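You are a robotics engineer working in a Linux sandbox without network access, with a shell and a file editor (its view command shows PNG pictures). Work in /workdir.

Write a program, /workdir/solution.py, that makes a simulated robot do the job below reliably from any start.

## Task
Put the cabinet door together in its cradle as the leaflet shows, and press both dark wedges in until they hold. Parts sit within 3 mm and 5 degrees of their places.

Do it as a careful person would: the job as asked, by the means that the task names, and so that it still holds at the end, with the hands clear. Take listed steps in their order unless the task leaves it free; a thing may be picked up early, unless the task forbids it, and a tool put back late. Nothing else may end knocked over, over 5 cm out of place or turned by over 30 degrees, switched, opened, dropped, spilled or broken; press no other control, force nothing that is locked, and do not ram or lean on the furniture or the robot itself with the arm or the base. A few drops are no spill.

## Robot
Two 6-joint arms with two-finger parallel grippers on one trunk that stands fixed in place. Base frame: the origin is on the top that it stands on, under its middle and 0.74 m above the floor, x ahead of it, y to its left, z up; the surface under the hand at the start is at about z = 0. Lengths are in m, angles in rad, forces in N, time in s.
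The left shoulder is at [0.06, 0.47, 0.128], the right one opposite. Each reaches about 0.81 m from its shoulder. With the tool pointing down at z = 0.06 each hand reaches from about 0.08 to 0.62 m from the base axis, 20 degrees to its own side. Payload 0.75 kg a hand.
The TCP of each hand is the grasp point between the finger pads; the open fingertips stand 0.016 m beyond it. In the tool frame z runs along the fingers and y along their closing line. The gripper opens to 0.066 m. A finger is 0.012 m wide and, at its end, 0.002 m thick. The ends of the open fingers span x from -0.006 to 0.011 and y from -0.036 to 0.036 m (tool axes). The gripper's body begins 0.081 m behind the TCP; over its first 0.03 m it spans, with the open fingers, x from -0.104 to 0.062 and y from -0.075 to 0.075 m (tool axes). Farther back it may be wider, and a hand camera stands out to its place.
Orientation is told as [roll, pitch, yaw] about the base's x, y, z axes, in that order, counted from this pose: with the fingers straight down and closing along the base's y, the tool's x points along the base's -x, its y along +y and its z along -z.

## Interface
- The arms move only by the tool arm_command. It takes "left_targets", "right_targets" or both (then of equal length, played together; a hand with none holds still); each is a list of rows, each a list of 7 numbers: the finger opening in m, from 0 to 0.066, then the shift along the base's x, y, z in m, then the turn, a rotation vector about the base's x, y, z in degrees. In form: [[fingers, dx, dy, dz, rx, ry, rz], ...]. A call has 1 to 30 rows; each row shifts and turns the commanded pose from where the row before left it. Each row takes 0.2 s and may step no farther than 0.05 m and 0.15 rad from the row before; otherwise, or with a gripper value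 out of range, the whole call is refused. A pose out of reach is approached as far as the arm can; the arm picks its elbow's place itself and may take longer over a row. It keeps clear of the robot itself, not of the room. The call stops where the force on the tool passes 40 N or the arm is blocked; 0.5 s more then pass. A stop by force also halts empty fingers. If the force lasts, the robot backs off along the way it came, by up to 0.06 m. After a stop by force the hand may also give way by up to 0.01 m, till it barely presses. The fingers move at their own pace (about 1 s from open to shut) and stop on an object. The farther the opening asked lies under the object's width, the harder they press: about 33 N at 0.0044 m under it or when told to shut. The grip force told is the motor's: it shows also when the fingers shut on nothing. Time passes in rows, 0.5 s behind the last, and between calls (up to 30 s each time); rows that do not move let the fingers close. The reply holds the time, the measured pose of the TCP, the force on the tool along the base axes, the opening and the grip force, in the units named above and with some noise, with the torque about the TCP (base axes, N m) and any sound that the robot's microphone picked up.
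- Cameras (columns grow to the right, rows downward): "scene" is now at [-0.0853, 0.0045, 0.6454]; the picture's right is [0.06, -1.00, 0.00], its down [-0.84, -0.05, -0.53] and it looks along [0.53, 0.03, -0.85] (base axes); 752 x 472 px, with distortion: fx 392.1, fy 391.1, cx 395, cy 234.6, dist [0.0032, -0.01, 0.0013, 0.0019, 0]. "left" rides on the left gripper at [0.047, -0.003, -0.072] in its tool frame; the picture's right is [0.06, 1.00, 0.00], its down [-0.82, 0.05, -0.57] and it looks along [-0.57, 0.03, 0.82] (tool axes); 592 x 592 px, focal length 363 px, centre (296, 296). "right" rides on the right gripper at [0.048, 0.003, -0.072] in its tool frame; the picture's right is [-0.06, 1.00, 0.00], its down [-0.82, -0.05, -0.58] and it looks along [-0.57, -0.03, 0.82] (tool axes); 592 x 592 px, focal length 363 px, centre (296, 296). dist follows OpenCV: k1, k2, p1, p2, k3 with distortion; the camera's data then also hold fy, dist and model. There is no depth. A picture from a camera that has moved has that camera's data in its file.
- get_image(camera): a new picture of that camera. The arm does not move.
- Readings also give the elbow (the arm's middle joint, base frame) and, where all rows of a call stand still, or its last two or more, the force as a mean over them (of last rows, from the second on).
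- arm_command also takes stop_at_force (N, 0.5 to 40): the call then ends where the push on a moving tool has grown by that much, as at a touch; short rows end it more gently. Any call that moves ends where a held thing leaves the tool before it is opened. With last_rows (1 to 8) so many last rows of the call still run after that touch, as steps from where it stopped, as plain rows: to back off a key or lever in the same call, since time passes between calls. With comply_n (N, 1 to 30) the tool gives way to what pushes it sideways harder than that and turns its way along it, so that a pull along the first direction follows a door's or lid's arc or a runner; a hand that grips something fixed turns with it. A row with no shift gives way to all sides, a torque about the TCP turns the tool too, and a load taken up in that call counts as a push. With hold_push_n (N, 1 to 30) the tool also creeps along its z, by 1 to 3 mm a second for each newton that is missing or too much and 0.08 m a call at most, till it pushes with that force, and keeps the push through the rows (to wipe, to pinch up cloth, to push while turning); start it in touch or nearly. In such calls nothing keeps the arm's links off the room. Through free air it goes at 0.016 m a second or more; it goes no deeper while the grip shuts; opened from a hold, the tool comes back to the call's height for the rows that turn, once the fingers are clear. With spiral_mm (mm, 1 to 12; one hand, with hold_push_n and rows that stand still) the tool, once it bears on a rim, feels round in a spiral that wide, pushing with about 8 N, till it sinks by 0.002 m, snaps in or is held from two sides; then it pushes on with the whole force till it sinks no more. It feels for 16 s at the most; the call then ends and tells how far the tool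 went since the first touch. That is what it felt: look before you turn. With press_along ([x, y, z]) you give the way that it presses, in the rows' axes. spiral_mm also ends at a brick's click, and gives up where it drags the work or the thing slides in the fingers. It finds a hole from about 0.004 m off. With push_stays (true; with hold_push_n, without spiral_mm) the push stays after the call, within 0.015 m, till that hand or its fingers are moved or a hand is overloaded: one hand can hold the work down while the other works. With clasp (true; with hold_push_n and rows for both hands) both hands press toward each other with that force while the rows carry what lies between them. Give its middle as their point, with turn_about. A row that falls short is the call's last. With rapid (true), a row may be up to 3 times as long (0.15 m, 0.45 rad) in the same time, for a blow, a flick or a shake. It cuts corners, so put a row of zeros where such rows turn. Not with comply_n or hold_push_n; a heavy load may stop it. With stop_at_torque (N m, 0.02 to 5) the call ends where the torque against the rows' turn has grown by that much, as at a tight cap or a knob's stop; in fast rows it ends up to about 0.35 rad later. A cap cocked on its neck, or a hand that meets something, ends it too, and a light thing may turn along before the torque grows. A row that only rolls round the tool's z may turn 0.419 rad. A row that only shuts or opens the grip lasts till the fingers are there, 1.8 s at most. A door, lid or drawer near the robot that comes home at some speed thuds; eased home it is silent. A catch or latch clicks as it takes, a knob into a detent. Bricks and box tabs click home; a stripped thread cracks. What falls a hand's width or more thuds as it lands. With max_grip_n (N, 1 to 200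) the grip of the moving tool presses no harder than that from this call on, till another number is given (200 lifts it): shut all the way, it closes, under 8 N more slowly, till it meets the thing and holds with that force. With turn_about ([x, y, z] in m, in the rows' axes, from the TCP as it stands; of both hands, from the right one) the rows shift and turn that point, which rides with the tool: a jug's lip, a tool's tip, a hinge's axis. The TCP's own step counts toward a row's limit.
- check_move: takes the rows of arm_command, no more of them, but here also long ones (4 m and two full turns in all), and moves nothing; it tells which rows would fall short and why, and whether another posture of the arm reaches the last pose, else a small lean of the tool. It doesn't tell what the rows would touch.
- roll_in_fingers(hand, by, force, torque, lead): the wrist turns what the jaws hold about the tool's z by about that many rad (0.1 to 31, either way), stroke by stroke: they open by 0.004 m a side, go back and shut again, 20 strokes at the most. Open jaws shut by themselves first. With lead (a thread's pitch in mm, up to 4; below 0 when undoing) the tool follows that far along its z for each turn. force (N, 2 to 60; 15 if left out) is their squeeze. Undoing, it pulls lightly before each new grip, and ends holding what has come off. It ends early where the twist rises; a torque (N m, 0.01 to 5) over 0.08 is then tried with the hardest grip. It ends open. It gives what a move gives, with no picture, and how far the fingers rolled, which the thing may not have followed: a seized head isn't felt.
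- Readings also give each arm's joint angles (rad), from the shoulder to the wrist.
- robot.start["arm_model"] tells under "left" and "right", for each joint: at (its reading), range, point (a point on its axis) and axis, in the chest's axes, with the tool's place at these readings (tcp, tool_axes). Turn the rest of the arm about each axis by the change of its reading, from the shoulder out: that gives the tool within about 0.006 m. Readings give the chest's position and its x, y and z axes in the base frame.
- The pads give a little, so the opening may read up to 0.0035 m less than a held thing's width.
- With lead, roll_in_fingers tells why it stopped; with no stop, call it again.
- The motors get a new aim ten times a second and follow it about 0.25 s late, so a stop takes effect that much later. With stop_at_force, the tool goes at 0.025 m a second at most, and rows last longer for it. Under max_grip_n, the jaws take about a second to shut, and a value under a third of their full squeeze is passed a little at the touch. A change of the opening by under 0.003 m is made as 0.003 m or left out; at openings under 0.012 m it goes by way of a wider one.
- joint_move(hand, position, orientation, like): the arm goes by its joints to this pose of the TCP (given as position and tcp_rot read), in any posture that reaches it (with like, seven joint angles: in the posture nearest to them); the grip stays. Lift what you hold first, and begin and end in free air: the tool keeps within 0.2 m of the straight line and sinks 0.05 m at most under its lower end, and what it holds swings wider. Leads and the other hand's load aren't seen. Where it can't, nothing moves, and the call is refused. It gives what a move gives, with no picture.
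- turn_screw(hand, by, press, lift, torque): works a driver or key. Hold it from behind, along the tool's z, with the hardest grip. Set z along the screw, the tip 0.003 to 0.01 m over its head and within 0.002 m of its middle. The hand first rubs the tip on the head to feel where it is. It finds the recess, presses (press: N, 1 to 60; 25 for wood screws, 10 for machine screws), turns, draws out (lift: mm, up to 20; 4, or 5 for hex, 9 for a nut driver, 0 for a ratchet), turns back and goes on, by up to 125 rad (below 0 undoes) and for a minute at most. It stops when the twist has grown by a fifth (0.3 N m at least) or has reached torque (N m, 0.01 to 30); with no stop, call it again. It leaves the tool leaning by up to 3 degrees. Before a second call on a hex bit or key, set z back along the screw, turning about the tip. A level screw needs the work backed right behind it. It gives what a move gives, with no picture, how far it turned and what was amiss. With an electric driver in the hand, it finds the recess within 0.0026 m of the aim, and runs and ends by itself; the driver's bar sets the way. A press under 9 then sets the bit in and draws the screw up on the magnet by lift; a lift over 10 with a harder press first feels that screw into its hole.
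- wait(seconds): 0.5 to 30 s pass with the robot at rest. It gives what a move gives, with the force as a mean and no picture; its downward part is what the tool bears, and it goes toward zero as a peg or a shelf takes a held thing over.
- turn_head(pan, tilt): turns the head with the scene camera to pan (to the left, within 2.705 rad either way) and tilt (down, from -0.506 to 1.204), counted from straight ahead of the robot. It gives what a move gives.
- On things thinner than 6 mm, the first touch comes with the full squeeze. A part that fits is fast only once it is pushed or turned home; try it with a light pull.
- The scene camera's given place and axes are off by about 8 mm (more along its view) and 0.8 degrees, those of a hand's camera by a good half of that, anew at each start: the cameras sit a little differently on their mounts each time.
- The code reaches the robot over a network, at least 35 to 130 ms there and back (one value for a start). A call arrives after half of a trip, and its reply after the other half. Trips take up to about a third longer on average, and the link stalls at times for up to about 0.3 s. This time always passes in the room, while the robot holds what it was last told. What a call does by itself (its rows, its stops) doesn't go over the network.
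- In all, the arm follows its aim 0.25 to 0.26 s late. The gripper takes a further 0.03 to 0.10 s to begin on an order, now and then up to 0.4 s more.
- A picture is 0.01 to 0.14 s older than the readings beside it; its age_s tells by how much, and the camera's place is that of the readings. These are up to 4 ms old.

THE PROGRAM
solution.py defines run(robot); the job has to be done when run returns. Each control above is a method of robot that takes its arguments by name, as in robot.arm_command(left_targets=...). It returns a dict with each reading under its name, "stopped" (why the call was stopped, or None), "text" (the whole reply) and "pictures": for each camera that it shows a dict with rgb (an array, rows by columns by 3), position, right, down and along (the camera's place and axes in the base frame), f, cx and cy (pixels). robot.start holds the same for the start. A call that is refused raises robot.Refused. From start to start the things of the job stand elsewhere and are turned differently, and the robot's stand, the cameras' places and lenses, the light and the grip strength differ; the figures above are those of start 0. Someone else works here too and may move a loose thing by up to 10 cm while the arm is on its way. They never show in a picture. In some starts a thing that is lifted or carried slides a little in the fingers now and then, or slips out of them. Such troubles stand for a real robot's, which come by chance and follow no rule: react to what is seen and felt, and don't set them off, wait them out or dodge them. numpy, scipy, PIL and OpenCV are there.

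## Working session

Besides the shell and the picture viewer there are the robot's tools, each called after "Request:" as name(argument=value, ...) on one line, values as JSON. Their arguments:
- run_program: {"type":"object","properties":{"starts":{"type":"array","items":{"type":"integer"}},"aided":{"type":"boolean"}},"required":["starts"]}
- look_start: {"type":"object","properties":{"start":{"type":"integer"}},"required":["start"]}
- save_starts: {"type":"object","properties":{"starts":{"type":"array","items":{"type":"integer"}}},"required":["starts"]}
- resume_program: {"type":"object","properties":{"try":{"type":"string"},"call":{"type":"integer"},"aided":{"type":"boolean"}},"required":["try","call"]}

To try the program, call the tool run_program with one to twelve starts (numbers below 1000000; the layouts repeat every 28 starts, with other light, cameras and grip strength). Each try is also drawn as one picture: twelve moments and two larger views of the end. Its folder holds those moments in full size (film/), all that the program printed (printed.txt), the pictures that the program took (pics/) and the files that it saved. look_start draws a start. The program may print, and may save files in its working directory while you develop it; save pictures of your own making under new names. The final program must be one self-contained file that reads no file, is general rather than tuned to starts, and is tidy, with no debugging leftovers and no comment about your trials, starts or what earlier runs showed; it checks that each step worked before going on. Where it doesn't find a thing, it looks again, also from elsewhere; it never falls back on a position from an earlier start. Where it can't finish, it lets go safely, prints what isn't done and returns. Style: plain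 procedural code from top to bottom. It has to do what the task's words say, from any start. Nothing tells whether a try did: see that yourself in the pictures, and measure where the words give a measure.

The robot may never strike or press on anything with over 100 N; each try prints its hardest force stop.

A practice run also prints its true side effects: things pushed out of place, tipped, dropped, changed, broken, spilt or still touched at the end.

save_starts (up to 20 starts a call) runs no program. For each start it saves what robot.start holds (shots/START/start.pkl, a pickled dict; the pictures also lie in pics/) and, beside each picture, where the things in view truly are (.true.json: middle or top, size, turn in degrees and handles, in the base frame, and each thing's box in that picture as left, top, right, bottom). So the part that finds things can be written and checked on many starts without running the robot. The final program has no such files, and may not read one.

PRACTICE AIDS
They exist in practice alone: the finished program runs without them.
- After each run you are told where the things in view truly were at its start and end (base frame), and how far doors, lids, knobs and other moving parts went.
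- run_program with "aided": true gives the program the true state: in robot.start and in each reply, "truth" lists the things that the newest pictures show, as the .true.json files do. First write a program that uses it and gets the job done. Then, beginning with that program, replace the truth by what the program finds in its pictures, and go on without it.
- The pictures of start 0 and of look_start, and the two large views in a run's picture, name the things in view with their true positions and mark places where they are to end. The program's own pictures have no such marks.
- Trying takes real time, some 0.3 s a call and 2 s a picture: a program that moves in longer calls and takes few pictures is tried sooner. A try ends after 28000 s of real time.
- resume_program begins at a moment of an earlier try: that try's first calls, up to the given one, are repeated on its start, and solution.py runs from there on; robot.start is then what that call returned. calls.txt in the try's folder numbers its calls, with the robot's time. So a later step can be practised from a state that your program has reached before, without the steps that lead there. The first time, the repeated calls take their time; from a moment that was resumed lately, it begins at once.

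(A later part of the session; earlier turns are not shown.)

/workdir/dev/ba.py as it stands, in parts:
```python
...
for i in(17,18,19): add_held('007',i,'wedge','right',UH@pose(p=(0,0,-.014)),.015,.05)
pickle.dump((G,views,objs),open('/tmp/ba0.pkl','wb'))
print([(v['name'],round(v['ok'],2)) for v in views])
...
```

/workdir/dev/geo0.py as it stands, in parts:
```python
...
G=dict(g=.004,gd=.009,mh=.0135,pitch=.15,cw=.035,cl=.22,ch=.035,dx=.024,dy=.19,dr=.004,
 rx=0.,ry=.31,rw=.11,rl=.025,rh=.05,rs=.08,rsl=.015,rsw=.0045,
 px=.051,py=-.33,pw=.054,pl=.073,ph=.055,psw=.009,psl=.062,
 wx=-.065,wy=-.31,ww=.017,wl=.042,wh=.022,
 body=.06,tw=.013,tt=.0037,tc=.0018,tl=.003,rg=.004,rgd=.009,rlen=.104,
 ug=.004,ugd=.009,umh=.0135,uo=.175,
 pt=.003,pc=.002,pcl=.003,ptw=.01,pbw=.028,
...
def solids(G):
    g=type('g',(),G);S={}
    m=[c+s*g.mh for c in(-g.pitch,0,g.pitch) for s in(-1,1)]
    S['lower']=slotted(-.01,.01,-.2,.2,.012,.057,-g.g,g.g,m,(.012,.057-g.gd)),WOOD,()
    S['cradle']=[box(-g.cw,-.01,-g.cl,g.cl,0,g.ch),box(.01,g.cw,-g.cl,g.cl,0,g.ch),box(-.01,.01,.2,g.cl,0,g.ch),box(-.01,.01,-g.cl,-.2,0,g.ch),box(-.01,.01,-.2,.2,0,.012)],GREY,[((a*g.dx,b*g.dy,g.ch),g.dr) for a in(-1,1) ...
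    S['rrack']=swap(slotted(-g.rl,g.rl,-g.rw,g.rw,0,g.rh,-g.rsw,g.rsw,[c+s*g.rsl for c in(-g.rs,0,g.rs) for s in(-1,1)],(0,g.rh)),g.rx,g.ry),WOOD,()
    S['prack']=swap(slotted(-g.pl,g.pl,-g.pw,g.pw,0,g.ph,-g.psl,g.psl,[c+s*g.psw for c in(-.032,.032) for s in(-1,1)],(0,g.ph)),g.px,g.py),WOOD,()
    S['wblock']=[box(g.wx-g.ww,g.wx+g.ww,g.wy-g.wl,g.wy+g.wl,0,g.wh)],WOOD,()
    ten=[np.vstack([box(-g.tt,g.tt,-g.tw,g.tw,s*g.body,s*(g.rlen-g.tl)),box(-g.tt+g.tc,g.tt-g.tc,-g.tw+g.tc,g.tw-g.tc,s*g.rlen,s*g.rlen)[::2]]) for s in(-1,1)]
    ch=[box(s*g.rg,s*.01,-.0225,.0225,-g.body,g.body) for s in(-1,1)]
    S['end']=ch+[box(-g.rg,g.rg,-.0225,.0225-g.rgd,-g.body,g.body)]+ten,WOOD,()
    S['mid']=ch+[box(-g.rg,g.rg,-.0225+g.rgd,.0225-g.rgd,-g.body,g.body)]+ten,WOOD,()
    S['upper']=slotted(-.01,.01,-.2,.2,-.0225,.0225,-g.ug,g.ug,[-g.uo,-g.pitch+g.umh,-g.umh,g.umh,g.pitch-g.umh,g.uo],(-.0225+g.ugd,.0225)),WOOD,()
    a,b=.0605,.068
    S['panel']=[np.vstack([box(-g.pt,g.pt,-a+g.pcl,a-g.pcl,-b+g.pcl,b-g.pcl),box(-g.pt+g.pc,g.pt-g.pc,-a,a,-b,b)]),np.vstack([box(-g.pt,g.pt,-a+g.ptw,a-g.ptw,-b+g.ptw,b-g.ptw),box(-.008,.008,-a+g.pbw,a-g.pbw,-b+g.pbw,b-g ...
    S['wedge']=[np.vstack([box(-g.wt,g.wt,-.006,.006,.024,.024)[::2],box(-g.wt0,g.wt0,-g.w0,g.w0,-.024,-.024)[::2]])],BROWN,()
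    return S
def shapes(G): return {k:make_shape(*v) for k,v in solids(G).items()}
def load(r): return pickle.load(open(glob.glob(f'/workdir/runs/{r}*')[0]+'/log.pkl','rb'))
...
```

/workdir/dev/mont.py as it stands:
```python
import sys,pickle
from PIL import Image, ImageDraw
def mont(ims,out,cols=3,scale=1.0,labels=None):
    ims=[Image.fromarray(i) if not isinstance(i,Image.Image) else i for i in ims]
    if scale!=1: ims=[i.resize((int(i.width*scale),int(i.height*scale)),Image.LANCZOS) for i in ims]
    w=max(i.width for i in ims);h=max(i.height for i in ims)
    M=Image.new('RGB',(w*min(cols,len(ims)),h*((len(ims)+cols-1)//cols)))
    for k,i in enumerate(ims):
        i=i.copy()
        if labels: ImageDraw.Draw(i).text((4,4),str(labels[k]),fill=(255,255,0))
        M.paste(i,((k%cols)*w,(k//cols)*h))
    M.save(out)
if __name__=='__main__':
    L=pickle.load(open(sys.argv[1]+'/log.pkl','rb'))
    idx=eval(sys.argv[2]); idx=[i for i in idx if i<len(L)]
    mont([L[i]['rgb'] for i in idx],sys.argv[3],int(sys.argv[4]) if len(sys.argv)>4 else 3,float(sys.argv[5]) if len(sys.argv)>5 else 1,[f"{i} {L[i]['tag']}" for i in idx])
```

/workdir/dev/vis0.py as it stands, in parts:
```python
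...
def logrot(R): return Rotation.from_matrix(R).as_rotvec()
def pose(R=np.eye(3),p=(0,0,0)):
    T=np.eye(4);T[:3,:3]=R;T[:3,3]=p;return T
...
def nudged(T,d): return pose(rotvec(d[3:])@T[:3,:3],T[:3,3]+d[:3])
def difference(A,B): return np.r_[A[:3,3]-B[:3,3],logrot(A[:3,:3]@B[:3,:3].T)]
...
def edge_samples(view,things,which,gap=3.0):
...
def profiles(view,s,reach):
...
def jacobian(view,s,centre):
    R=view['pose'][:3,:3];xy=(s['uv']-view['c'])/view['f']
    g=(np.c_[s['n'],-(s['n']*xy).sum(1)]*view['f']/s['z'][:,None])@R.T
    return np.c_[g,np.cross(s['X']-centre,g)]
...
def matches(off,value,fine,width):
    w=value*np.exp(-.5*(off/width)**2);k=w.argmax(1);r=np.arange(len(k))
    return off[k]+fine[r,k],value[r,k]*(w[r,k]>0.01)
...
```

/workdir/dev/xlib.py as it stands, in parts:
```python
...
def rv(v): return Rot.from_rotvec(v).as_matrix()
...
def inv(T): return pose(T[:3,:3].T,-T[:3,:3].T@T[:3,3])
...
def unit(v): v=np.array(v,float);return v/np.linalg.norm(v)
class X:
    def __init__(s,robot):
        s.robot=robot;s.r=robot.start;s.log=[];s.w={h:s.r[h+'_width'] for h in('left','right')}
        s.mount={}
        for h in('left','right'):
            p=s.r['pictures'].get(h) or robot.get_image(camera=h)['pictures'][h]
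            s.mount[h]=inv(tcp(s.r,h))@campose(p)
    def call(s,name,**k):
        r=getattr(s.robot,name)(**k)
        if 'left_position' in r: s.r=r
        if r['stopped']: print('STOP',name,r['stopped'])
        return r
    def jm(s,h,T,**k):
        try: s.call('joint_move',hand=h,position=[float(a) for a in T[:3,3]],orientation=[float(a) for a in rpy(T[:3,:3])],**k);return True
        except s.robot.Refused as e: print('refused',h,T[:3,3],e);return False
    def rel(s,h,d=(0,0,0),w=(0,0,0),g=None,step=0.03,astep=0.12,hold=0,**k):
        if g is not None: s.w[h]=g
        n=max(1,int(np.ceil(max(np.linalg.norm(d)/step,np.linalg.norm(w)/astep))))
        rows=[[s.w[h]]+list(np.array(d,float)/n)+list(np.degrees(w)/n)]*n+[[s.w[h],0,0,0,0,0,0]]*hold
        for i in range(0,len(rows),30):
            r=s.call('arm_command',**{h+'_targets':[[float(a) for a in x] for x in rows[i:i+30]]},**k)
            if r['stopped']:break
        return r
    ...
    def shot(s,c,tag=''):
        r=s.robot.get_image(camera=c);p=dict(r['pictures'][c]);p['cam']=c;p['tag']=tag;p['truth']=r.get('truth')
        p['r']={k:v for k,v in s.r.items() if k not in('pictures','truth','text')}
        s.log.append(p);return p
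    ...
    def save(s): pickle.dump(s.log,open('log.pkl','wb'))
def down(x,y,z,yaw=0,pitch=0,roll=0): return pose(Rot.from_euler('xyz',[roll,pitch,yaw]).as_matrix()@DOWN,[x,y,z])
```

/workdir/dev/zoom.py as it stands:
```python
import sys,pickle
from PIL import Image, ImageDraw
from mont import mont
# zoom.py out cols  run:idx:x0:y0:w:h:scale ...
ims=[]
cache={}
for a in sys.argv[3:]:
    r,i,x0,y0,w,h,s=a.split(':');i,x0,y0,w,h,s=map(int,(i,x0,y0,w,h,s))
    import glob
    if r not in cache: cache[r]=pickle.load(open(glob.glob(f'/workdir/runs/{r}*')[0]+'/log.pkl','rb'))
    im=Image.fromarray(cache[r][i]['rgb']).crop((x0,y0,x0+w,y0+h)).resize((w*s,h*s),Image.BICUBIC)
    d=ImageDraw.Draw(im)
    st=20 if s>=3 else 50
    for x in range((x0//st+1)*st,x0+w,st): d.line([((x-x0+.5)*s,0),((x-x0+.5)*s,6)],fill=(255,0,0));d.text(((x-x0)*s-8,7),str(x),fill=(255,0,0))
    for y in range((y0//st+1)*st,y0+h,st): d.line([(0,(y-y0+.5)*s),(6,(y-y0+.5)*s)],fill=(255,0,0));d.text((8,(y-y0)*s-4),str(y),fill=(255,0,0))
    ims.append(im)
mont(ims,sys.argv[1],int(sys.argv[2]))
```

View /workdir/v/a.png

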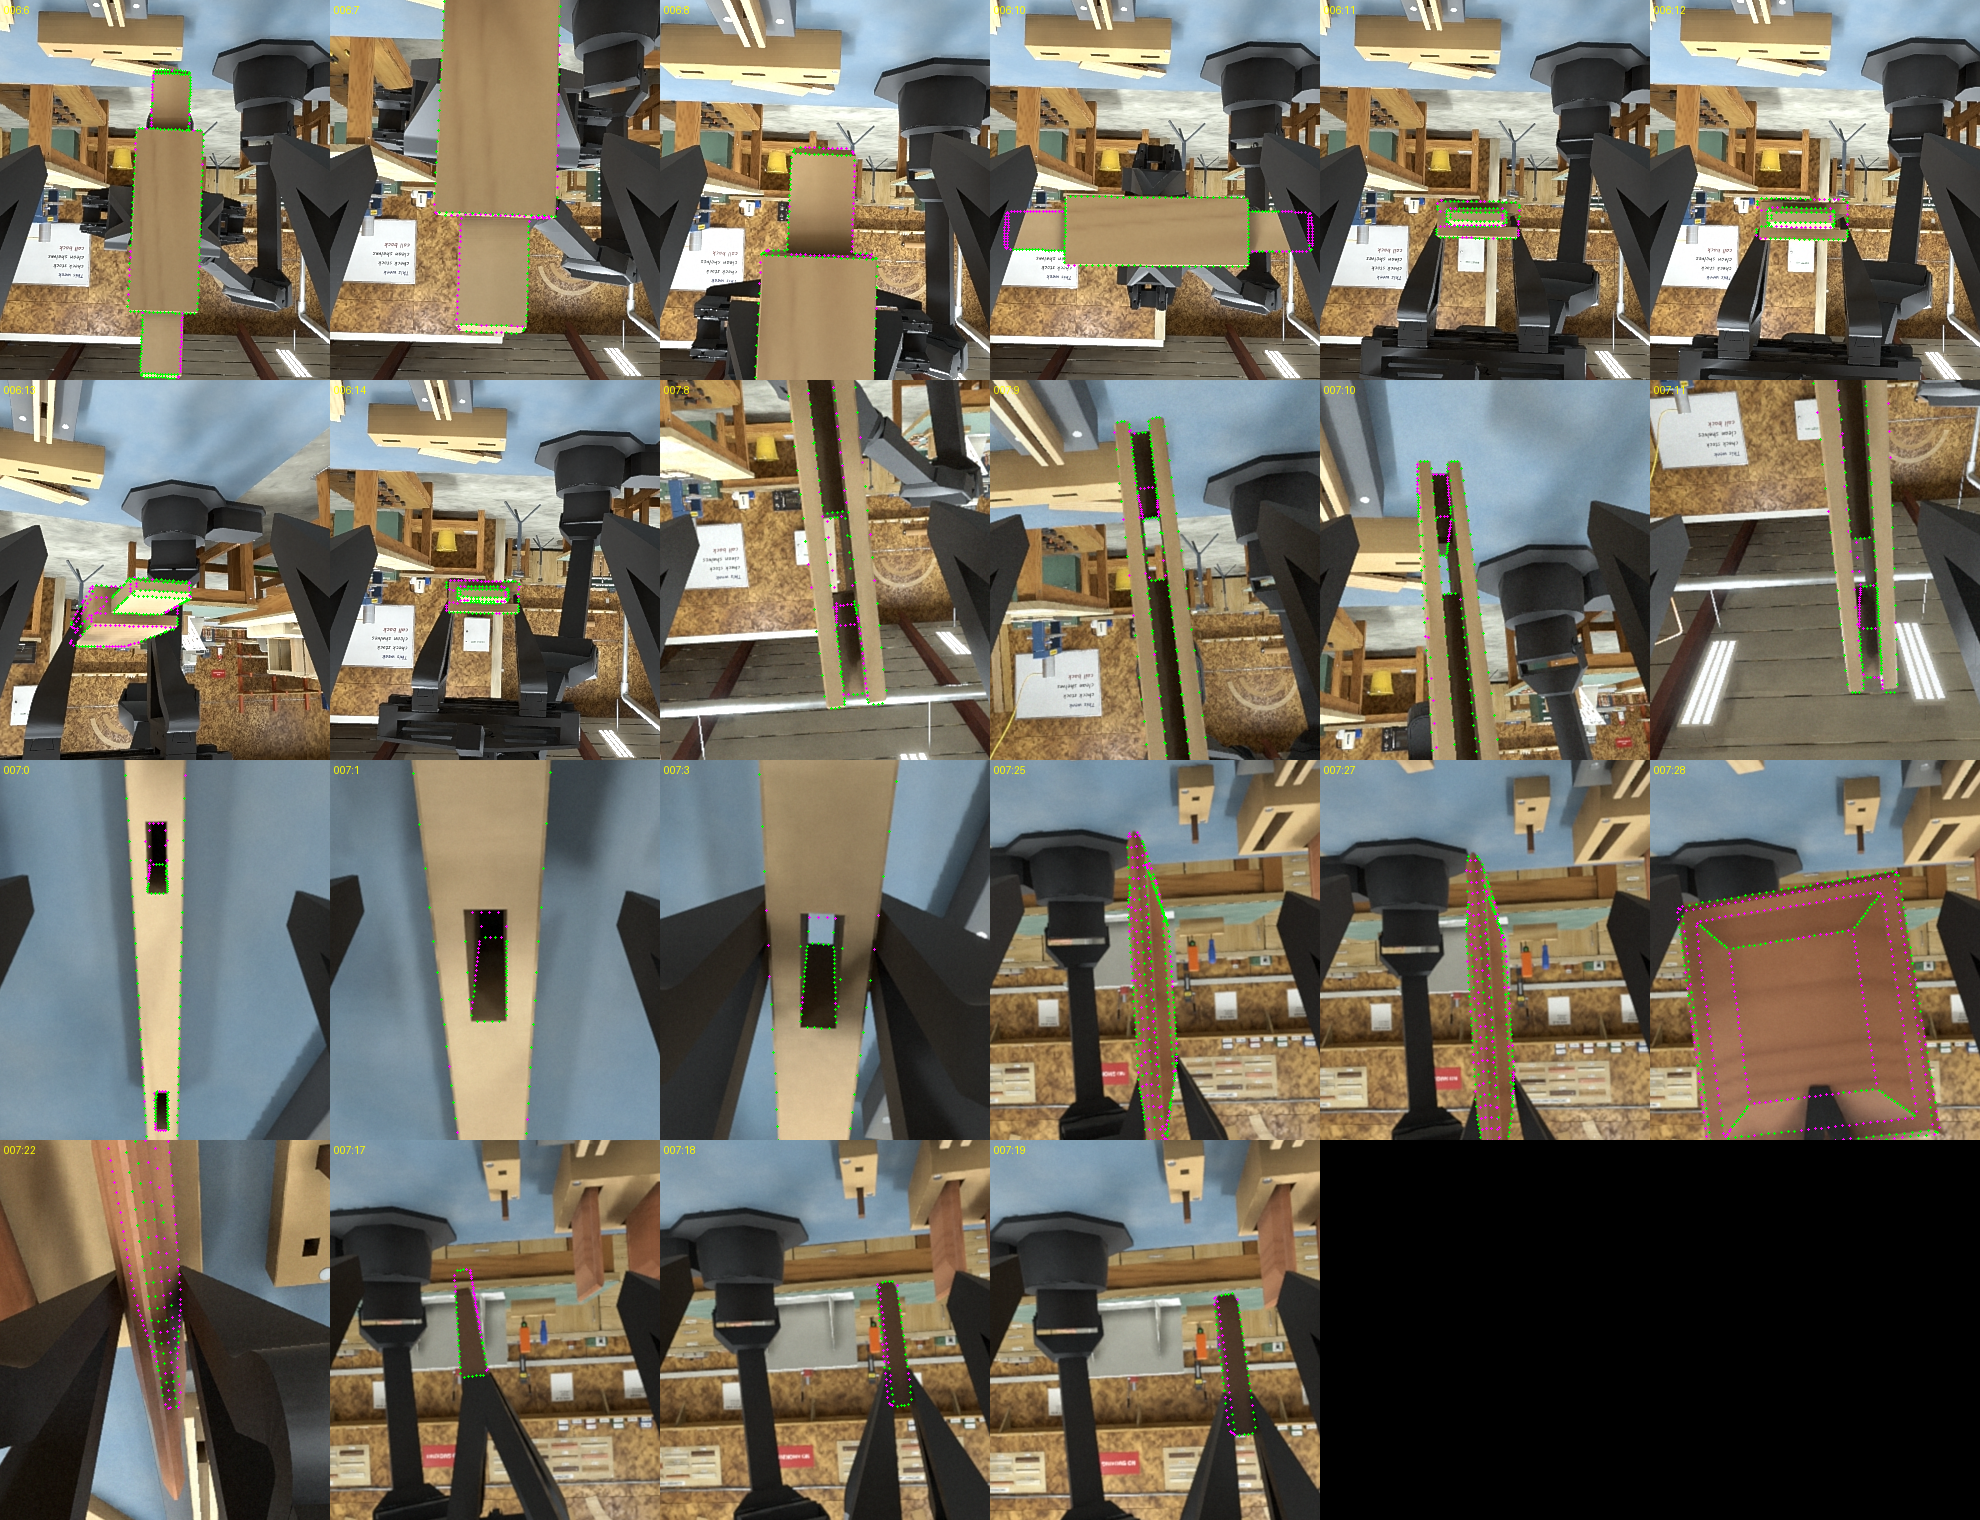

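```bash
cd /workdir/dev; python3 - <<'EOF'
s=open('geo0.py').read()
s=s.replace("""    a,b=.0605,.068""","""    up=S['upper'][0]
    for v in(up[2],up[-1]):
        k=(np.abs(np.abs(v[:,1])-g.uo)<1e-9)&(v[:,2]<0);v[k,1]=np.sign(v[k,1])*g.uo0
    a,b=.0605,.068""").replace("uo=.175,","uo=.175,uo0=.169,")
open('geo0.py','w').write(s)
EOF
cat > ba2.py <<'EOF'
from geo0 import *
from mont import mont
G0,views,objs=pickle.load(open('/tmp/ba0.pkl','rb'));G.update(G0)
views=[v for v in views if v['name'] not in('006:13','007:22','007:17')]
keys=list(G)
def pts_of(sol,ids):
    out=np.zeros((len(ids),3))
    for k,(s,j,i,t) in enumerate(ids):
        if s>=0: v=sol[0][int(s)];out[k]=v[int(j)]+t*(v[int(i)]-v[int(j)])
        else: c,r=sol[2][int(j)];out[k]=np.array(c)+r*np.array([np.cos(t),np.sin(t),0])
    return out
free=[n for n in objs if objs[n]['free']]
for it,width in enumerate([6,5,4,3,3,2,2,1.5,1.2,1,1,1]):
    SH=shapes(G);S0=solids(G);dP={}
    for k in SH:
        base=SH[k]['points'];d=np.zeros((len(base),3,len(keys)))
        for a,key in enumerate(keys):
            S1=solids({**G,key:G[key]+1e-6})[k]
            if any(np.abs(x-y).max()>0 for x,y in zip(S1[0],S0[k][0])) or S1[2]!=S0[k][2]: d[:,:,a]=(pts_of(S1,SH[k]['ids'])-base)/1e-6
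        dP[k]=d
    N=len(keys)+6*len(views)+6*len(free);rows=[];E=[];W=[]
    for vi,v in enumerate(views):
        th=[(SH[objs[n]['kind']],objs[n]['T']) for n in v['objs']]
        s=edge_samples(v,th,range(len(th)),gap=2.5)
        e,w=matches(*profiles(v,s,int(2*width+2)),width)
        J=np.zeros((len(e),N));Jc=jacobian(v,s,v['pose'][:3,3])
        J[:,len(keys)+6*vi:len(keys)+6*vi+6]=-Jc
        for k,n in enumerate(v['objs']):
            m=s['owner']==k;T=objs[n]['T']
            J[m,:len(keys)]=np.einsum('pi,pia->pa',Jc[m,:3]@T[:3,:3],dP[objs[n]['kind']][s['index'][m]])
            if n in free:
                o=len(keys)+6*len(views)+6*free.index(n);J[m,o:o+6]=jacobian(v,s,T[:3,3])[m]
        rows.append(J[w>.1]);E.append(e[w>.1]);W.append(w[w>.1])
    J,e,w=np.vstack(rows),np.concatenate(E),np.concatenate(W)
    P=np.diag(1/np.r_[[.0005]*len(keys),([.002]*3+[.01]*3)*len(views),([.0005]*3+[.01]*3)*len(free)]**2);d=np.zeros(N)
    for _ in range(5):
        ww=w/(1+((e-J@d)/(.6*width))**2)**2
        H=J.T@(J*ww[:,None])+P;d=np.linalg.solve(H,J.T@(ww*e))
    for a,key in enumerate(keys): G[key]+=d[a]
    for vi,v in enumerate(views): v['pose']=nudged(v['pose'],d[len(keys)+6*vi:][:6])
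    for k,n in enumerate(free): objs[n]['T']=nudged(objs[n]['T'],d[len(keys)+6*len(views)+6*k:][:6])
    print(it,np.median(np.abs(e-J@d)))
sd=np.sqrt(np.diag(np.linalg.inv(H)))
print(', '.join(f'{k}={G[k]*1000:.2f}({sd[a]*1000:.2f})' for a,k in enumerate(keys)))
for n in free:
    if 'panel' in n or 'wedge' in n: print(n,objs[n]['T'][:3,3],np.degrees(logrot(objs[n]['T'][:3,:3])))
pickle.dump((G,views,objs),open('/tmp/ba1.pkl','wb'))
for v in views[:16]:
    d=difference(v['pose'],v['told']);print(v['name'],(d[:3]*1000).round(1),np.degrees(d[3:]).round(2))
EOF
python3 ba2.py; python3 zoom.py ../v/a.png 4 007:17:240:235:60:110:5 007:19:340:240:60:110:5 007:27:260:185:60:110:5 007:26:240:275:80:110:5
```

```text
0 0.3776695026903314
1 0.34658008260368384
2 0.32074473980987356
3 0.2987676583679621
4 0.2973203150784923
5 0.2739078926887858
6 0.27468949006390686
7 0.2580536770468965
8 0.24523818976078413
9 0.23324507016868715
10 0.22863097448354178
11 0.22795706432772006
g=3.90(0.02), gd=8.89(0.14), mh=13.69(0.08), pitch=149.77(0.11), cw=35.81(0.05), cl=219.93(0.07), ch=35.74(0.07), dx=24.11(0.08), dy=189.96(0.10), dr=3.75(0.05), rx=20.06(0.10), ry=300.31(0.12), rw=104.87(0.11), rl=24.93(0.06), rh=46.37(0.16), rs=75.17(0.16), rsl=14.12(0.11), rsw=4.06(0.09), px=50.25(0.13), py=-330.54(0.12), pw=55.02(0.12), pl=75.28(0.10), ph=49.08(0.09), psw=7.75(0.14), psl=61.05(0.18), wx=-65.06(0.08), wy=-310.32(0.11), ww=17.08(0.03), wl=45.17(0.06), wh=20.97(0.12), body=59.99(0.07), tw=13.52(0.03), tt=3.77(0.04), tc=1.89(0.06), tl=2.78(0.08), rg=4.05(0.10), rgd=7.42(0.36), rlen=104.35(0.09), ug=4.03(0.02), ugd=8.55(0.20), umh=13.40(0.17), uo=174.24(0.21), uo0=167.95(0.35), pt=3.41(0.03), pc=2.87(0.04), pcl=3.99(0.06), ptw=11.33(0.06), pbw=28.01(0.08), w0=2.99(0.16), wt=3.75(0.03), wt0=3.63(0.09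)
005panel4 [ 0.3339 -0.3004  0.0738] [  2.2544   0.3086 179.7083]
005panel5 [ 0.3982 -0.3005  0.0742] [  -1.2527   -0.0198 -179.8788]
005wedge6 [ 0.2499 -0.2581  0.0279] [  0.1963  -0.4093 179.9678]
005wedge7 [ 0.25   -0.3027  0.0278] [ -0.1374   0.2513 178.7108]
007panel4 [ 0.3341 -0.3004  0.0744] [  -1.0504   -0.0316 -179.9449]
007panel5 [ 0.3981 -0.3005  0.0742] [  -1.3948   -0.0689 -179.9776]
007wedge6 [ 0.2501 -0.2582  0.0281] [   0.4183    1.7011 -179.7978]
007wedge7 [ 0.25   -0.3024  0.0277] [  0.0314  -0.1143 179.9731]
005:0 [-1.4 -6.7  5.7] [ 0.8  -0.88  1.45]
005:1 [ 5.4 -4.6  4.1] [1.62 0.   0.75]
005:2 [-0.2 -2.8  6.1] [0.67 0.48 1.21]
005:3 [ 3.3 -4.3  5.8] [ 0.83 -0.31  1.2 ]
005:4 [ 4.9 -3.9  4.9] [ 1.37 -0.36  1.24]
005:5 [ 8.3 -2.5  5.1] [1.43 0.91 0.42]
005:6 [-0.6 -5.9  6.3] [ 0.65 -0.66  1.57]
005:7 [ 5.6 -2.7  5.9] [1.27 0.7  0.95]
005:8 [-2.6 -0.5  6.9] [ 0.06 -0.69  1.87]
005:9 [-5.3  2.2  4. ] [-0.25 -1.03  1.55]
005:10 [-8.   0.6  2.2] [-0.22 -1.18  2.1 ]
005:11 [-1.7 -8.5  3.3] [-0.72 -1.33  1.82]
007:13 [-8.7 -1.8  5. ] [ 3.52  2.56 -2.89]
007:14 [-8.5 -1.6  4. ] [ 3.3   2.36 -3.32]
007:20 [-6.9 -3.8  4. ] [ 4.28  1.66 -1.28]
007:21 [-7.1 -3.1  3.7] [ 4.06  1.54 -2.22]
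```

View /workdir/v/a.png

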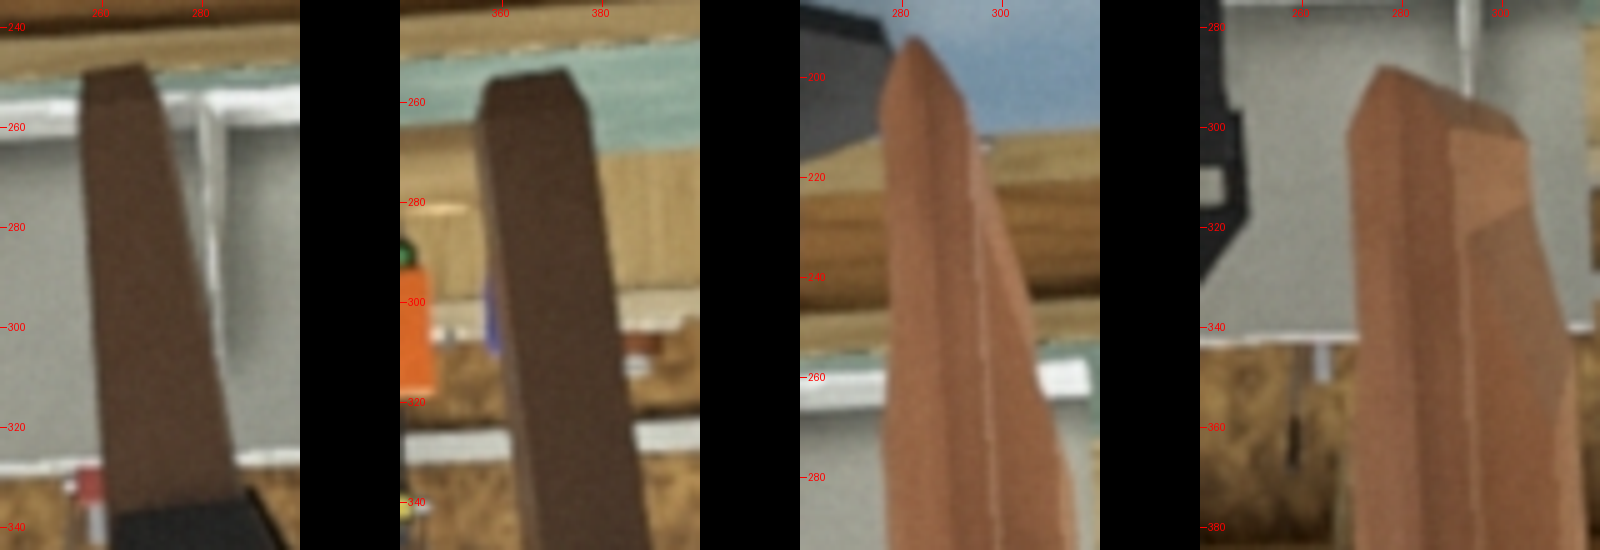

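```bash
cd /workdir
cat > dev/kin0.py <<'EOF'
SIGN={'left':-1,'right':1}
L1,A1,L2,L3=np.hypot(.3,.06),np.arctan2(.06,.3),.3,.1997
def ry(a): return rv([0,a,0])
def rz(a): return rv([0,0,a])
def fk(h,q):
    s=SIGN[h];R=rz(s*q[0])@ry(q[1]);p=np.array([.06,-s*.47,.128])+R@[.06,0,.3]
    R=R@ry(q[2]);p=p+R@[0,0,L2];R=R@rz(s*q[3])@ry(q[4])@rz(s*q[5]);return pose(R,p+R@[0,0,L3])
def ik(h,T):
    s=SIGN[h];w=T[:3,3]-L3*T[:3,2]-[.06,-s*.47,.128];d=np.linalg.norm(w)
    if d>L1+L2-.003: return None
    a=np.arctan2(w[1],w[0]);up=np.arctan2(np.hypot(w[0],w[1]),w[2])-np.arccos((L1*L1+d*d-L2*L2)/(2*L1*d))
    bend=np.pi-np.arccos((L1*L1+L2*L2-d*d)/(2*L1*L2))
    M=(rz(a)@ry(up+bend)).T@T[:3,:3]
    q=np.array([s*a,up-A1,bend+A1,s*np.arctan2(M[1,2],M[0,2]),np.arccos(M[2,2]),s*np.arctan2(M[2,1],-M[2,0])])
    return q if (q>[-3,-1.8,.05,-3,-1.8,-3]).all() and (q<[3,1.2,3.1,3,2.17,3]).all() else None
def like(q): return [float(a) for a in (q[0],q[1],0,*q[2:])]
EOF
cat > dev/e4.py <<'EOF'
import time,os
def run(robot):
    t0=time.time();print('wall',t0,os.cpu_count(),os.getcwd())
    x=X(robot);rng=np.random.default_rng(int(x.r['left_position'][0]*1e4))
    for h in('left','right'):
        x.rel(h,(0,0,0.30-x.r[h+'_position'][2]))
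    park={h:[0.0,-0.5,1.6,0,1.9,0] for h in SIGN}
    for h in SIGN: x.jm(h,fk(h,park[h]),like=like(park[h]))
    x.call('turn_head',pan=0.0,tilt=1.0);p=x.shot('scene','parked')
    c=[t for t in p['truth'] if t['name']=='lower stile'][0]['centre']
    for h in SIGN:
        s=SIGN[h];n=0
        while n<14:
            at=np.array([c[0],c[1]-s*rng.uniform(-.05,.25),.04])
            eye=np.array([rng.uniform(.12,.38),c[1]-s*rng.uniform(0,.42),rng.uniform(.28,.45)])
            z=unit(at-eye);xx=unit(np.cross(rng.normal(size=3),z))
            T=pose(np.array([xx,np.cross(z,xx),z]).T,eye)@inv(x.mount[h]);q=ik(h,T)
            if q is None or T[2,3]<.26 or abs(q[4])<.3 or abs(q[3])>2 or (T@[-.1,0,-.1,1])[2]<.22 or (T@[0,0,-.2,1])[0]<.1: continue
            if x.jm(h,T,like=like(q)):
                p=x.shot(h,'cal');p['aim']=q;n+=1
        x.jm(h,fk(h,park[h]),like=like(park[h]))
    x.save();print('wall',time.time(),time.time()-t0)
EOF
cat dev/xlib.py dev/kin0.py dev/e4.py > solution.py
```

```text
(no output)
```

Request:
run_program(starts=[1,13,6,8,20,14], aided=true)

```text
start 1: the program crashed; ended at 8 s after 6 calls; force stops 0; side effects: none; picture: runs/008_start1/film.png
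truly, at the start (base frame, m): upper stile middle [0.483, -0.077, 0.023], turned 104.0 degrees; end rail middle [0.159, 0.121, 0.01], turned 34.0 degrees; middle rail middle [0.33, 0.458, 0.01], turned 66.0 degrees; end rail middle [0.477, 0.244, 0.01], turned 161.0 degrees; raised panel middle [0.334, -0.3, 0.074], turned -90.0 degrees; raised panel middle [0.398, -0.3, 0.074], turned -90.0 degrees; dark wedge middle [0.25, -0.258, 0.028], turned -90.0 degrees; dark wedge middle [0.25, -0.302, 0.028], turned -90.0 degrees; lower stile middle [0.315, 0.03, 0.035], turned -90.0 degrees; door leaflet middle [0.675, 0.024, 0.133], turned -85.0 degrees
truly, at the end (base frame, m): upper stile middle [0.483, -0.077, 0.023], turned 104.0 degrees; end rail middle [0.159, 0.121, 0.01], turned 34.0 degrees; middle rail middle [0.33, 0.458, 0.01], turned 66.0 degrees; end rail middle [0.477, 0.244, 0.01], turned 161.0 degrees; raised panel middle [0.334, -0.3, 0.074], turned -90.0 degrees; raised panel middle [0.398, -0.3, 0.074], turned -90.0 degrees; dark wedge middle [0.25, -0.258, 0.028], turned -90.0 degrees; dark wedge middle [0.25, -0.302, 0.028], turned -90.0 degrees
wall 1798202778.076882 2 /workdir/runs/008_start1
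Traceback (most recent call last):
  File "solution.py", line 79, in run
    c=[t for t in p['truth'] if t['name']=='lower stile'][0]['centre']
      ~~~~~~~~~~~~~~~~~~~~~~~~~~~~~~~~~~~~~~~~~~~~~~~~~~~^^^
IndexError: list index out of range

start 13: the program crashed; ended at 7 s after 6 calls; force stops 0; side effects: none; picture: runs/008_start13/film.png
truly, at the start (base frame, m): upper stile middle [0.134, 0.068, 0.023], turned -76.0 degrees; end rail middle [0.424, 0.067, 0.01], turned 28.0 degrees; middle rail middle [0.49, 0.321, 0.01], turned 137.0 degrees; end rail middle [0.334, 0.459, 0.01], turned -112.0 degrees; raised panel middle [0.334, -0.3, 0.074], turned -90.0 degrees; raised panel middle [0.398, -0.3, 0.074], turned -90.0 degrees; dark wedge middle [0.25, -0.258, 0.028], turned -90.0 degrees; dark wedge middle [0.25, -0.302, 0.028], turned -90.0 degrees; lower stile middle [0.315, 0.03, 0.035], turned -90.0 degrees; door leaflet middle [0.67, 0.167, 0.133], turned -83.0 degrees
truly, at the end (base frame, m): upper stile middle [0.134, 0.068, 0.023], turned -76.0 degrees; end rail middle [0.424, 0.067, 0.01], turned 28.0 degrees; middle rail middle [0.49, 0.321, 0.01], turned 137.0 degrees; end rail middle [0.334, 0.459, 0.01], turned -112.0 degrees; raised panel middle [0.334, -0.3, 0.074], turned -90.0 degrees; raised panel middle [0.398, -0.3, 0.074], turned -90.0 degrees; dark wedge middle [0.25, -0.258, 0.028], turned -90.0 degrees; dark wedge middle [0.25, -0.302, 0.028], turned -90.0 degrees
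wall 1798202777.8939142 2 /workdir/runs/008_start13
Traceback (most recent call last):
  File "solution.py", line 79, in run
    c=[t for t in p['truth'] if t['name']=='lower stile'][0]['centre']
      ~~~~~~~~~~~~~~~~~~~~~~~~~~~~~~~~~~~~~~~~~~~~~~~~~~~^^^
IndexError: list index out of range

start 6: the program crashed; ended at 7 s after 6 calls; force stops 0; side effects: none; picture: runs/008_start6/film.png
truly, at the start (base frame, m): upper stile middle [0.164, -0.016, 0.023], turned -86.0 degrees; end rail middle [0.446, 0.212, 0.01], turned 148.0 degrees; middle rail middle [0.279, 0.386, 0.01], turned 71.0 degrees; end rail middle [0.419, 0.056, 0.01], turned -50.0 degrees; raised panel middle [0.284, -0.35, 0.074], turned -90.0 degrees; raised panel middle [0.348, -0.35, 0.074], turned -90.0 degrees; dark wedge middle [0.2, -0.308, 0.028], turned -90.0 degrees; dark wedge middle [0.2, -0.352, 0.028], turned -90.0 degrees; lower stile middle [0.265, -0.02, 0.035], turned -90.0 degrees; door leaflet middle [0.645, -0.035, 0.133], turned -90.0 degrees
truly, at the end (base frame, m): upper stile middle [0.164, -0.016, 0.023], turned -86.0 degrees; end rail middle [0.446, 0.212, 0.01], turned 148.0 degrees; middle rail middle [0.279, 0.386, 0.01], turned 71.0 degrees; end rail middle [0.419, 0.056, 0.01], turned -50.0 degrees; raised panel middle [0.284, -0.35, 0.074], turned -90.0 degrees; raised panel middle [0.348, -0.35, 0.074], turned -90.0 degrees; dark wedge middle [0.2, -0.308, 0.028], turned -90.0 degrees; dark wedge middle [0.2, -0.352, 0.028], turned -90.0 degrees
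wall 1798202799.8492014 2 /workdir/runs/008_start6
Traceback (most recent call last):
  File "solution.py", line 79, in run
    c=[t for t in p['truth'] if t['name']=='lower stile'][0]['centre']
      ~~~~~~~~~~~~~~~~~~~~~~~~~~~~~~~~~~~~~~~~~~~~~~~~~~~^^^
IndexError: list index out of range

start 8: the program crashed; ended at 0 s after 1 calls; force stops 0; side effects: none; picture: runs/008_start8/film.png
truly, at the start (base frame, m): upper stile middle [0.375, -0.099, 0.023], turned -103.0 degrees; end rail middle [0.039, 0.219, 0.01], turned 125.0 degrees; middle rail middle [0.394, 0.434, 0.01], turned 105.0 degrees; end rail middle [0.401, 0.211, 0.01], turned -148.0 degrees; raised panel middle [0.234, -0.3, 0.074], turned -90.0 degrees; raised panel middle [0.298, -0.3, 0.074], turned -90.0 degrees; dark wedge middle [0.15, -0.258, 0.028], turned -90.0 degrees; dark wedge middle [0.15, -0.302, 0.028], turned -90.0 degrees; lower stile middle [0.215, 0.03, 0.035], turned -90.0 degrees; door leaflet middle [0.586, 0.042, 0.133], turned -90.0 degrees
truly, at the end (base frame, m): upper stile middle [0.375, -0.099, 0.023], turned -103.0 degrees; end rail middle [0.039, 0.219, 0.01], turned 125.0 degrees; middle rail middle [0.394, 0.434, 0.01], turned 105.0 degrees; end rail middle [0.401, 0.211, 0.01], turned -148.0 degrees; raised panel middle [0.234, -0.3, 0.074], turned -90.0 degrees; raised panel middle [0.298, -0.3, 0.074], turned -90.0 degrees; dark wedge middle [0.15, -0.258, 0.028], turned -90.0 degrees; dark wedge middle [0.15, -0.302, 0.028], turned -90.0 degrees; lower stile middle [0.215, 0.03, 0.035], turned -90.0 degrees; door leaflet middle [0.586, 0.042, 0.133], turned -90.0 degrees
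wall 1798202777.7129676 2 /workdir/runs/008_start8
Traceback (most recent call last):
  File "solution.py", line 75, in run
    x.rel(h,(0,0,0.30-x.r[h+'_position'][2]))
    ~~~~~^^^^^^^^^^^^^^^^^^^^^^^^^^^^^^^^^^^^
  File "solution.py", line 36, in rel
    r=s.call('arm_command',**{h+'_targets':[[float(a) for a in x] for x in rows[i:i+30]]},**k)
  File "solution.py", line 24, in call
    r=getattr(s.robot,name)(**k)
Refused: 0.0661 is not a number from 0 to 0.066

start 20: the program crashed; ended at 7 s after 6 calls; force stops 0; side effects: none; picture: runs/008_start20/film.png
truly, at the start (base frame, m): upper stile middle [0.192, 0.03, 0.023], turned -90.0 degrees; end rail middle [0.093, 0.079, 0.01], turned 3.0 degrees; middle rail middle [0.295, 0.456, 0.01], turned 58.0 degrees; end rail middle [0.403, 0.191, 0.01], turned -29.0 degrees; raised panel middle [0.284, -0.3, 0.074], turned -90.0 degrees; raised panel middle [0.348, -0.3, 0.074], turned -90.0 degrees; dark wedge middle [0.2, -0.258, 0.028], turned -90.0 degrees; dark wedge middle [0.2, -0.302, 0.028], turned -90.0 degrees; lower stile middle [0.265, 0.03, 0.035], turned -90.0 degrees; door leaflet middle [0.627, -0.058, 0.133], turned -86.0 degrees
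truly, at the end (base frame, m): upper stile middle [0.192, 0.03, 0.023], turned -90.0 degrees; end rail middle [0.093, 0.079, 0.01], turned 3.0 degrees; middle rail middle [0.295, 0.456, 0.01], turned 58.0 degrees; end rail middle [0.403, 0.191, 0.01], turned -29.0 degrees; raised panel middle [0.284, -0.3, 0.074], turned -90.0 degrees; raised panel middle [0.348, -0.3, 0.074], turned -90.0 degrees; dark wedge middle [0.2, -0.258, 0.028], turned -90.0 degrees; dark wedge middle [0.2, -0.302, 0.028], turned -90.0 degrees
wall 1798202779.307545 2 /workdir/runs/008_start20
Traceback (most recent call last):
  File "solution.py", line 79, in run
    c=[t for t in p['truth'] if t['name']=='lower stile'][0]['centre']
      ~~~~~~~~~~~~~~~~~~~~~~~~~~~~~~~~~~~~~~~~~~~~~~~~~~~^^^
IndexError: list index out of range

start 14: the program crashed; ended at 6 s after 6 calls; force stops 0; side effects: none; picture: runs/008_start14/film.png
truly, at the start (base frame, m): upper stile middle [0.207, -0.11, 0.023], turned -79.0 degrees; end rail middle [0.517, 0.147, 0.01], turned -95.0 degrees; middle rail middle [0.224, 0.3, 0.01], turned -89.0 degrees; end rail middle [0.402, 0.004, 0.01], turned -15.0 degrees; raised panel middle [0.334, -0.4, 0.074], turned -90.0 degrees; raised panel middle [0.398, -0.4, 0.074], turned -90.0 degrees; dark wedge middle [0.25, -0.358, 0.028], turned -90.0 degrees; dark wedge middle [0.25, -0.402, 0.028], turned -90.0 degrees; door leaflet middle [0.61, -0.177, 0.133], turned -73.0 degrees; lower stile middle [0.315, -0.07, 0.035], turned -90.0 degrees
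truly, at the end (base frame, m): upper stile middle [0.207, -0.11, 0.023], turned -79.0 degrees; end rail middle [0.517, 0.147, 0.01], turned -95.0 degrees; middle rail middle [0.224, 0.3, 0.01], turned -89.0 degrees; end rail middle [0.402, 0.004, 0.01], turned -15.0 degrees; raised panel middle [0.334, -0.4, 0.074], turned -90.0 degrees; raised panel middle [0.398, -0.4, 0.074], turned -90.0 degrees; dark wedge middle [0.25, -0.358, 0.028], turned -90.0 degrees; dark wedge middle [0.25, -0.402, 0.028], turned -90.0 degrees
wall 1798202796.713711 2 /workdir/runs/008_start14
Traceback (most recent call last):
  File "solution.py", line 79, in run
    c=[t for t in p['truth'] if t['name']=='lower stile'][0]['centre']
      ~~~~~~~~~~~~~~~~~~~~~~~~~~~~~~~~~~~~~~~~~~~~~~~~~~~^^^
IndexError: list index out of range
```

```bash
cd /workdir; ls runs; grep -H wall runs/*/printed.txt
```

```text
002_start1
004_start1
005_start1
006_start1
007_start13
008_start1
008_start13
008_start14
008_start20
008_start6
008_start8
runs/008_start1/printed.txt:wall 1798202778.076882 2 /workdir/runs/008_start1
runs/008_start13/printed.txt:wall 1798202777.8939142 2 /workdir/runs/008_start13
runs/008_start14/printed.txt:wall 1798202796.713711 2 /workdir/runs/008_start14
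runs/008_start20/printed.txt:wall 1798202779.307545 2 /workdir/runs/008_start20
runs/008_start6/printed.txt:wall 1798202799.8492014 2 /workdir/runs/008_start6
runs/008_start8/printed.txt:wall 1798202777.7129676 2 /workdir/runs/008_start8
```

```bash
cd /workdir; sed -i "s/s.w={h:s.r\[h+'_width'\] for h in('left','right')}/s.w={h:0.066 for h in('left','right')}/" dev/xlib.py
python3 - <<'EOF'
s=open('dev/e4.py').read()
s=s.replace("c=[t for t in p['truth'] if t['name']=='lower stile'][0]['centre']","c=(.28,0)")
s=s.replace("    x.save();","""    T=pose(rv([0.6,0,0])@down(0,0,0,np.pi/2)[:3,:3],[.28,-.05,.24]);h='right'
    x.jm(h,T,like=like(ik(h,T)));steps=[];x.shot(h,'step')
    for ax in range(3):
        for k,d in enumerate([1]*6+[-1]*12+[1]*6):
            v=np.zeros(3);v[ax]=d*.001;x.rel(h,v);steps.append((ax,d,x.r[h+'_position'],x.r[h+'_tcp_rot'],x.r[h+'_contact_force']))
            if k in(5,17): x.shot(h,'step')
    pickle.dump(steps,open('steps.pkl','wb'))
    x.save();""")
open('dev/e4.py','w').write(s)
EOF
cat dev/xlib.py dev/kin0.py dev/e4.py > solution.py
```

```text
(no output)
```

Request:
run_program(starts=[1,13,6,20])

```text
start 1: the program ran to its end; ended at 131 s after 144 calls; force stops 0; side effects: none; picture: runs/009_start1/film.png
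truly, at the start (base frame, m): upper stile middle [0.483, -0.077, 0.023], turned 104.0 degrees; end rail middle [0.159, 0.121, 0.01], turned 34.0 degrees; middle rail middle [0.33, 0.458, 0.01], turned 66.0 degrees; end rail middle [0.477, 0.244, 0.01], turned 161.0 degrees; raised panel middle [0.334, -0.3, 0.074], turned -90.0 degrees; raised panel middle [0.398, -0.3, 0.074], turned -90.0 degrees; dark wedge middle [0.25, -0.258, 0.028], turned -90.0 degrees; dark wedge middle [0.25, -0.302, 0.028], turned -90.0 degrees; lower stile middle [0.315, 0.03, 0.035], turned -90.0 degrees; door leaflet middle [0.675, 0.024, 0.133], turned -85.0 degrees
truly, at the end (base frame, m): upper stile middle [0.483, -0.077, 0.023], turned 104.0 degrees; end rail middle [0.159, 0.121, 0.01], turned 34.0 degrees; middle rail middle [0.33, 0.458, 0.01], turned 66.0 degrees; end rail middle [0.477, 0.244, 0.01], turned 161.0 degrees; raised panel middle [0.334, -0.3, 0.074], turned -90.0 degrees; raised panel middle [0.398, -0.3, 0.074], turned -90.0 degrees; dark wedge middle [0.25, -0.258, 0.028], turned -90.0 degrees; dark wedge middle [0.25, -0.302, 0.028], turned -90.0 degrees; lower stile middle [0.315, 0.03, 0.035], turned -90.0 degrees; door leaflet middle [0.675, 0.024, 0.133], turned -85.0 degrees
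wall 1798202850.2437832 2 /workdir/runs/009_start1
wall 1798202974.0737772 123.82999467849731

start 13: the program ran to its end; ended at 142 s after 144 calls; force stops 0; side effects: none; picture: runs/009_start13/film.png
truly, at the start (base frame, m): upper stile middle [0.134, 0.068, 0.023], turned -76.0 degrees; end rail middle [0.424, 0.067, 0.01], turned 28.0 degrees; middle rail middle [0.49, 0.321, 0.01], turned 137.0 degrees; end rail middle [0.334, 0.459, 0.01], turned -112.0 degrees; raised panel middle [0.334, -0.3, 0.074], turned -90.0 degrees; raised panel middle [0.398, -0.3, 0.074], turned -90.0 degrees; dark wedge middle [0.25, -0.258, 0.028], turned -90.0 degrees; dark wedge middle [0.25, -0.302, 0.028], turned -90.0 degrees; lower stile middle [0.315, 0.03, 0.035], turned -90.0 degrees; door leaflet middle [0.67, 0.167, 0.133], turned -83.0 degrees
truly, at the end (base frame, m): upper stile middle [0.134, 0.068, 0.023], turned -76.0 degrees; end rail middle [0.424, 0.067, 0.01], turned 28.0 degrees; middle rail middle [0.49, 0.321, 0.01], turned 137.0 degrees; end rail middle [0.334, 0.459, 0.01], turned -112.0 degrees; raised panel middle [0.334, -0.3, 0.074], turned -90.0 degrees; raised panel middle [0.398, -0.3, 0.074], turned -90.0 degrees; dark wedge middle [0.25, -0.258, 0.028], turned -90.0 degrees; dark wedge middle [0.25, -0.302, 0.028], turned -90.0 degrees; lower stile middle [0.315, 0.03, 0.035], turned -90.0 degrees
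wall 1798202846.8958154 2 /workdir/runs/009_start13
wall 1798202975.216358 128.32054328918457

start 6: the program ran to its end; ended at 135 s after 144 calls; force stops 0; side effects: none; picture: runs/009_start6/film.png
truly, at the start (base frame, m): upper stile middle [0.164, -0.016, 0.023], turned -86.0 degrees; end rail middle [0.446, 0.212, 0.01], turned 148.0 degrees; middle rail middle [0.279, 0.386, 0.01], turned 71.0 degrees; end rail middle [0.419, 0.056, 0.01], turned -50.0 degrees; raised panel middle [0.284, -0.35, 0.074], turned -90.0 degrees; raised panel middle [0.348, -0.35, 0.074], turned -90.0 degrees; dark wedge middle [0.2, -0.308, 0.028], turned -90.0 degrees; dark wedge middle [0.2, -0.352, 0.028], turned -90.0 degrees; lower stile middle [0.265, -0.02, 0.035], turned -90.0 degrees; door leaflet middle [0.645, -0.035, 0.133], turned -90.0 degrees
truly, at the end (base frame, m): upper stile middle [0.164, -0.016, 0.023], turned -86.0 degrees; end rail middle [0.446, 0.212, 0.01], turned 148.0 degrees; middle rail middle [0.279, 0.386, 0.01], turned 71.0 degrees; end rail middle [0.419, 0.056, 0.01], turned -50.0 degrees; raised panel middle [0.284, -0.35, 0.074], turned -90.0 degrees; raised panel middle [0.348, -0.35, 0.074], turned -90.0 degrees; dark wedge middle [0.2, -0.308, 0.028], turned -90.0 degrees; dark wedge middle [0.2, -0.352, 0.028], turned -90.0 degrees; lower stile middle [0.265, -0.02, 0.035], turned -90.0 degrees; door leaflet middle [0.645, -0.035, 0.133], turned -90.0 degrees
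wall 1798202847.531212 2 /workdir/runs/009_start6
wall 1798202978.4756377 130.94442653656006

start 20: the program ran to its end; ended at 130 s after 144 calls; force stops 0; side effects: none; picture: runs/009_start20/film.png
truly, at the start (base frame, m): upper stile middle [0.192, 0.03, 0.023], turned -90.0 degrees; end rail middle [0.093, 0.079, 0.01], turned 3.0 degrees; middle rail middle [0.295, 0.456, 0.01], turned 58.0 degrees; end rail middle [0.403, 0.191, 0.01], turned -29.0 degrees; raised panel middle [0.284, -0.3, 0.074], turned -90.0 degrees; raised panel middle [0.348, -0.3, 0.074], turned -90.0 degrees; dark wedge middle [0.2, -0.258, 0.028], turned -90.0 degrees; dark wedge middle [0.2, -0.302, 0.028], turned -90.0 degrees; lower stile middle [0.265, 0.03, 0.035], turned -90.0 degrees; door leaflet middle [0.627, -0.058, 0.133], turned -86.0 degrees
truly, at the end (base frame, m): upper stile middle [0.192, 0.03, 0.023], turned -90.0 degrees; end rail middle [0.093, 0.079, 0.01], turned 3.0 degrees; middle rail middle [0.295, 0.456, 0.01], turned 58.0 degrees; end rail middle [0.403, 0.191, 0.01], turned -29.0 degrees; raised panel middle [0.284, -0.3, 0.074], turned -90.0 degrees; raised panel middle [0.348, -0.3, 0.074], turned -90.0 degrees; dark wedge middle [0.2, -0.258, 0.028], turned -90.0 degrees; dark wedge middle [0.2, -0.302, 0.028], turned -90.0 degrees; lower stile middle [0.265, 0.03, 0.035], turned -90.0 degrees; door leaflet middle [0.627, -0.058, 0.133], turned -86.0 degrees
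wall 1798202850.5831175 2 /workdir/runs/009_start20
wall 1798202972.3055563 121.72243928909302
```

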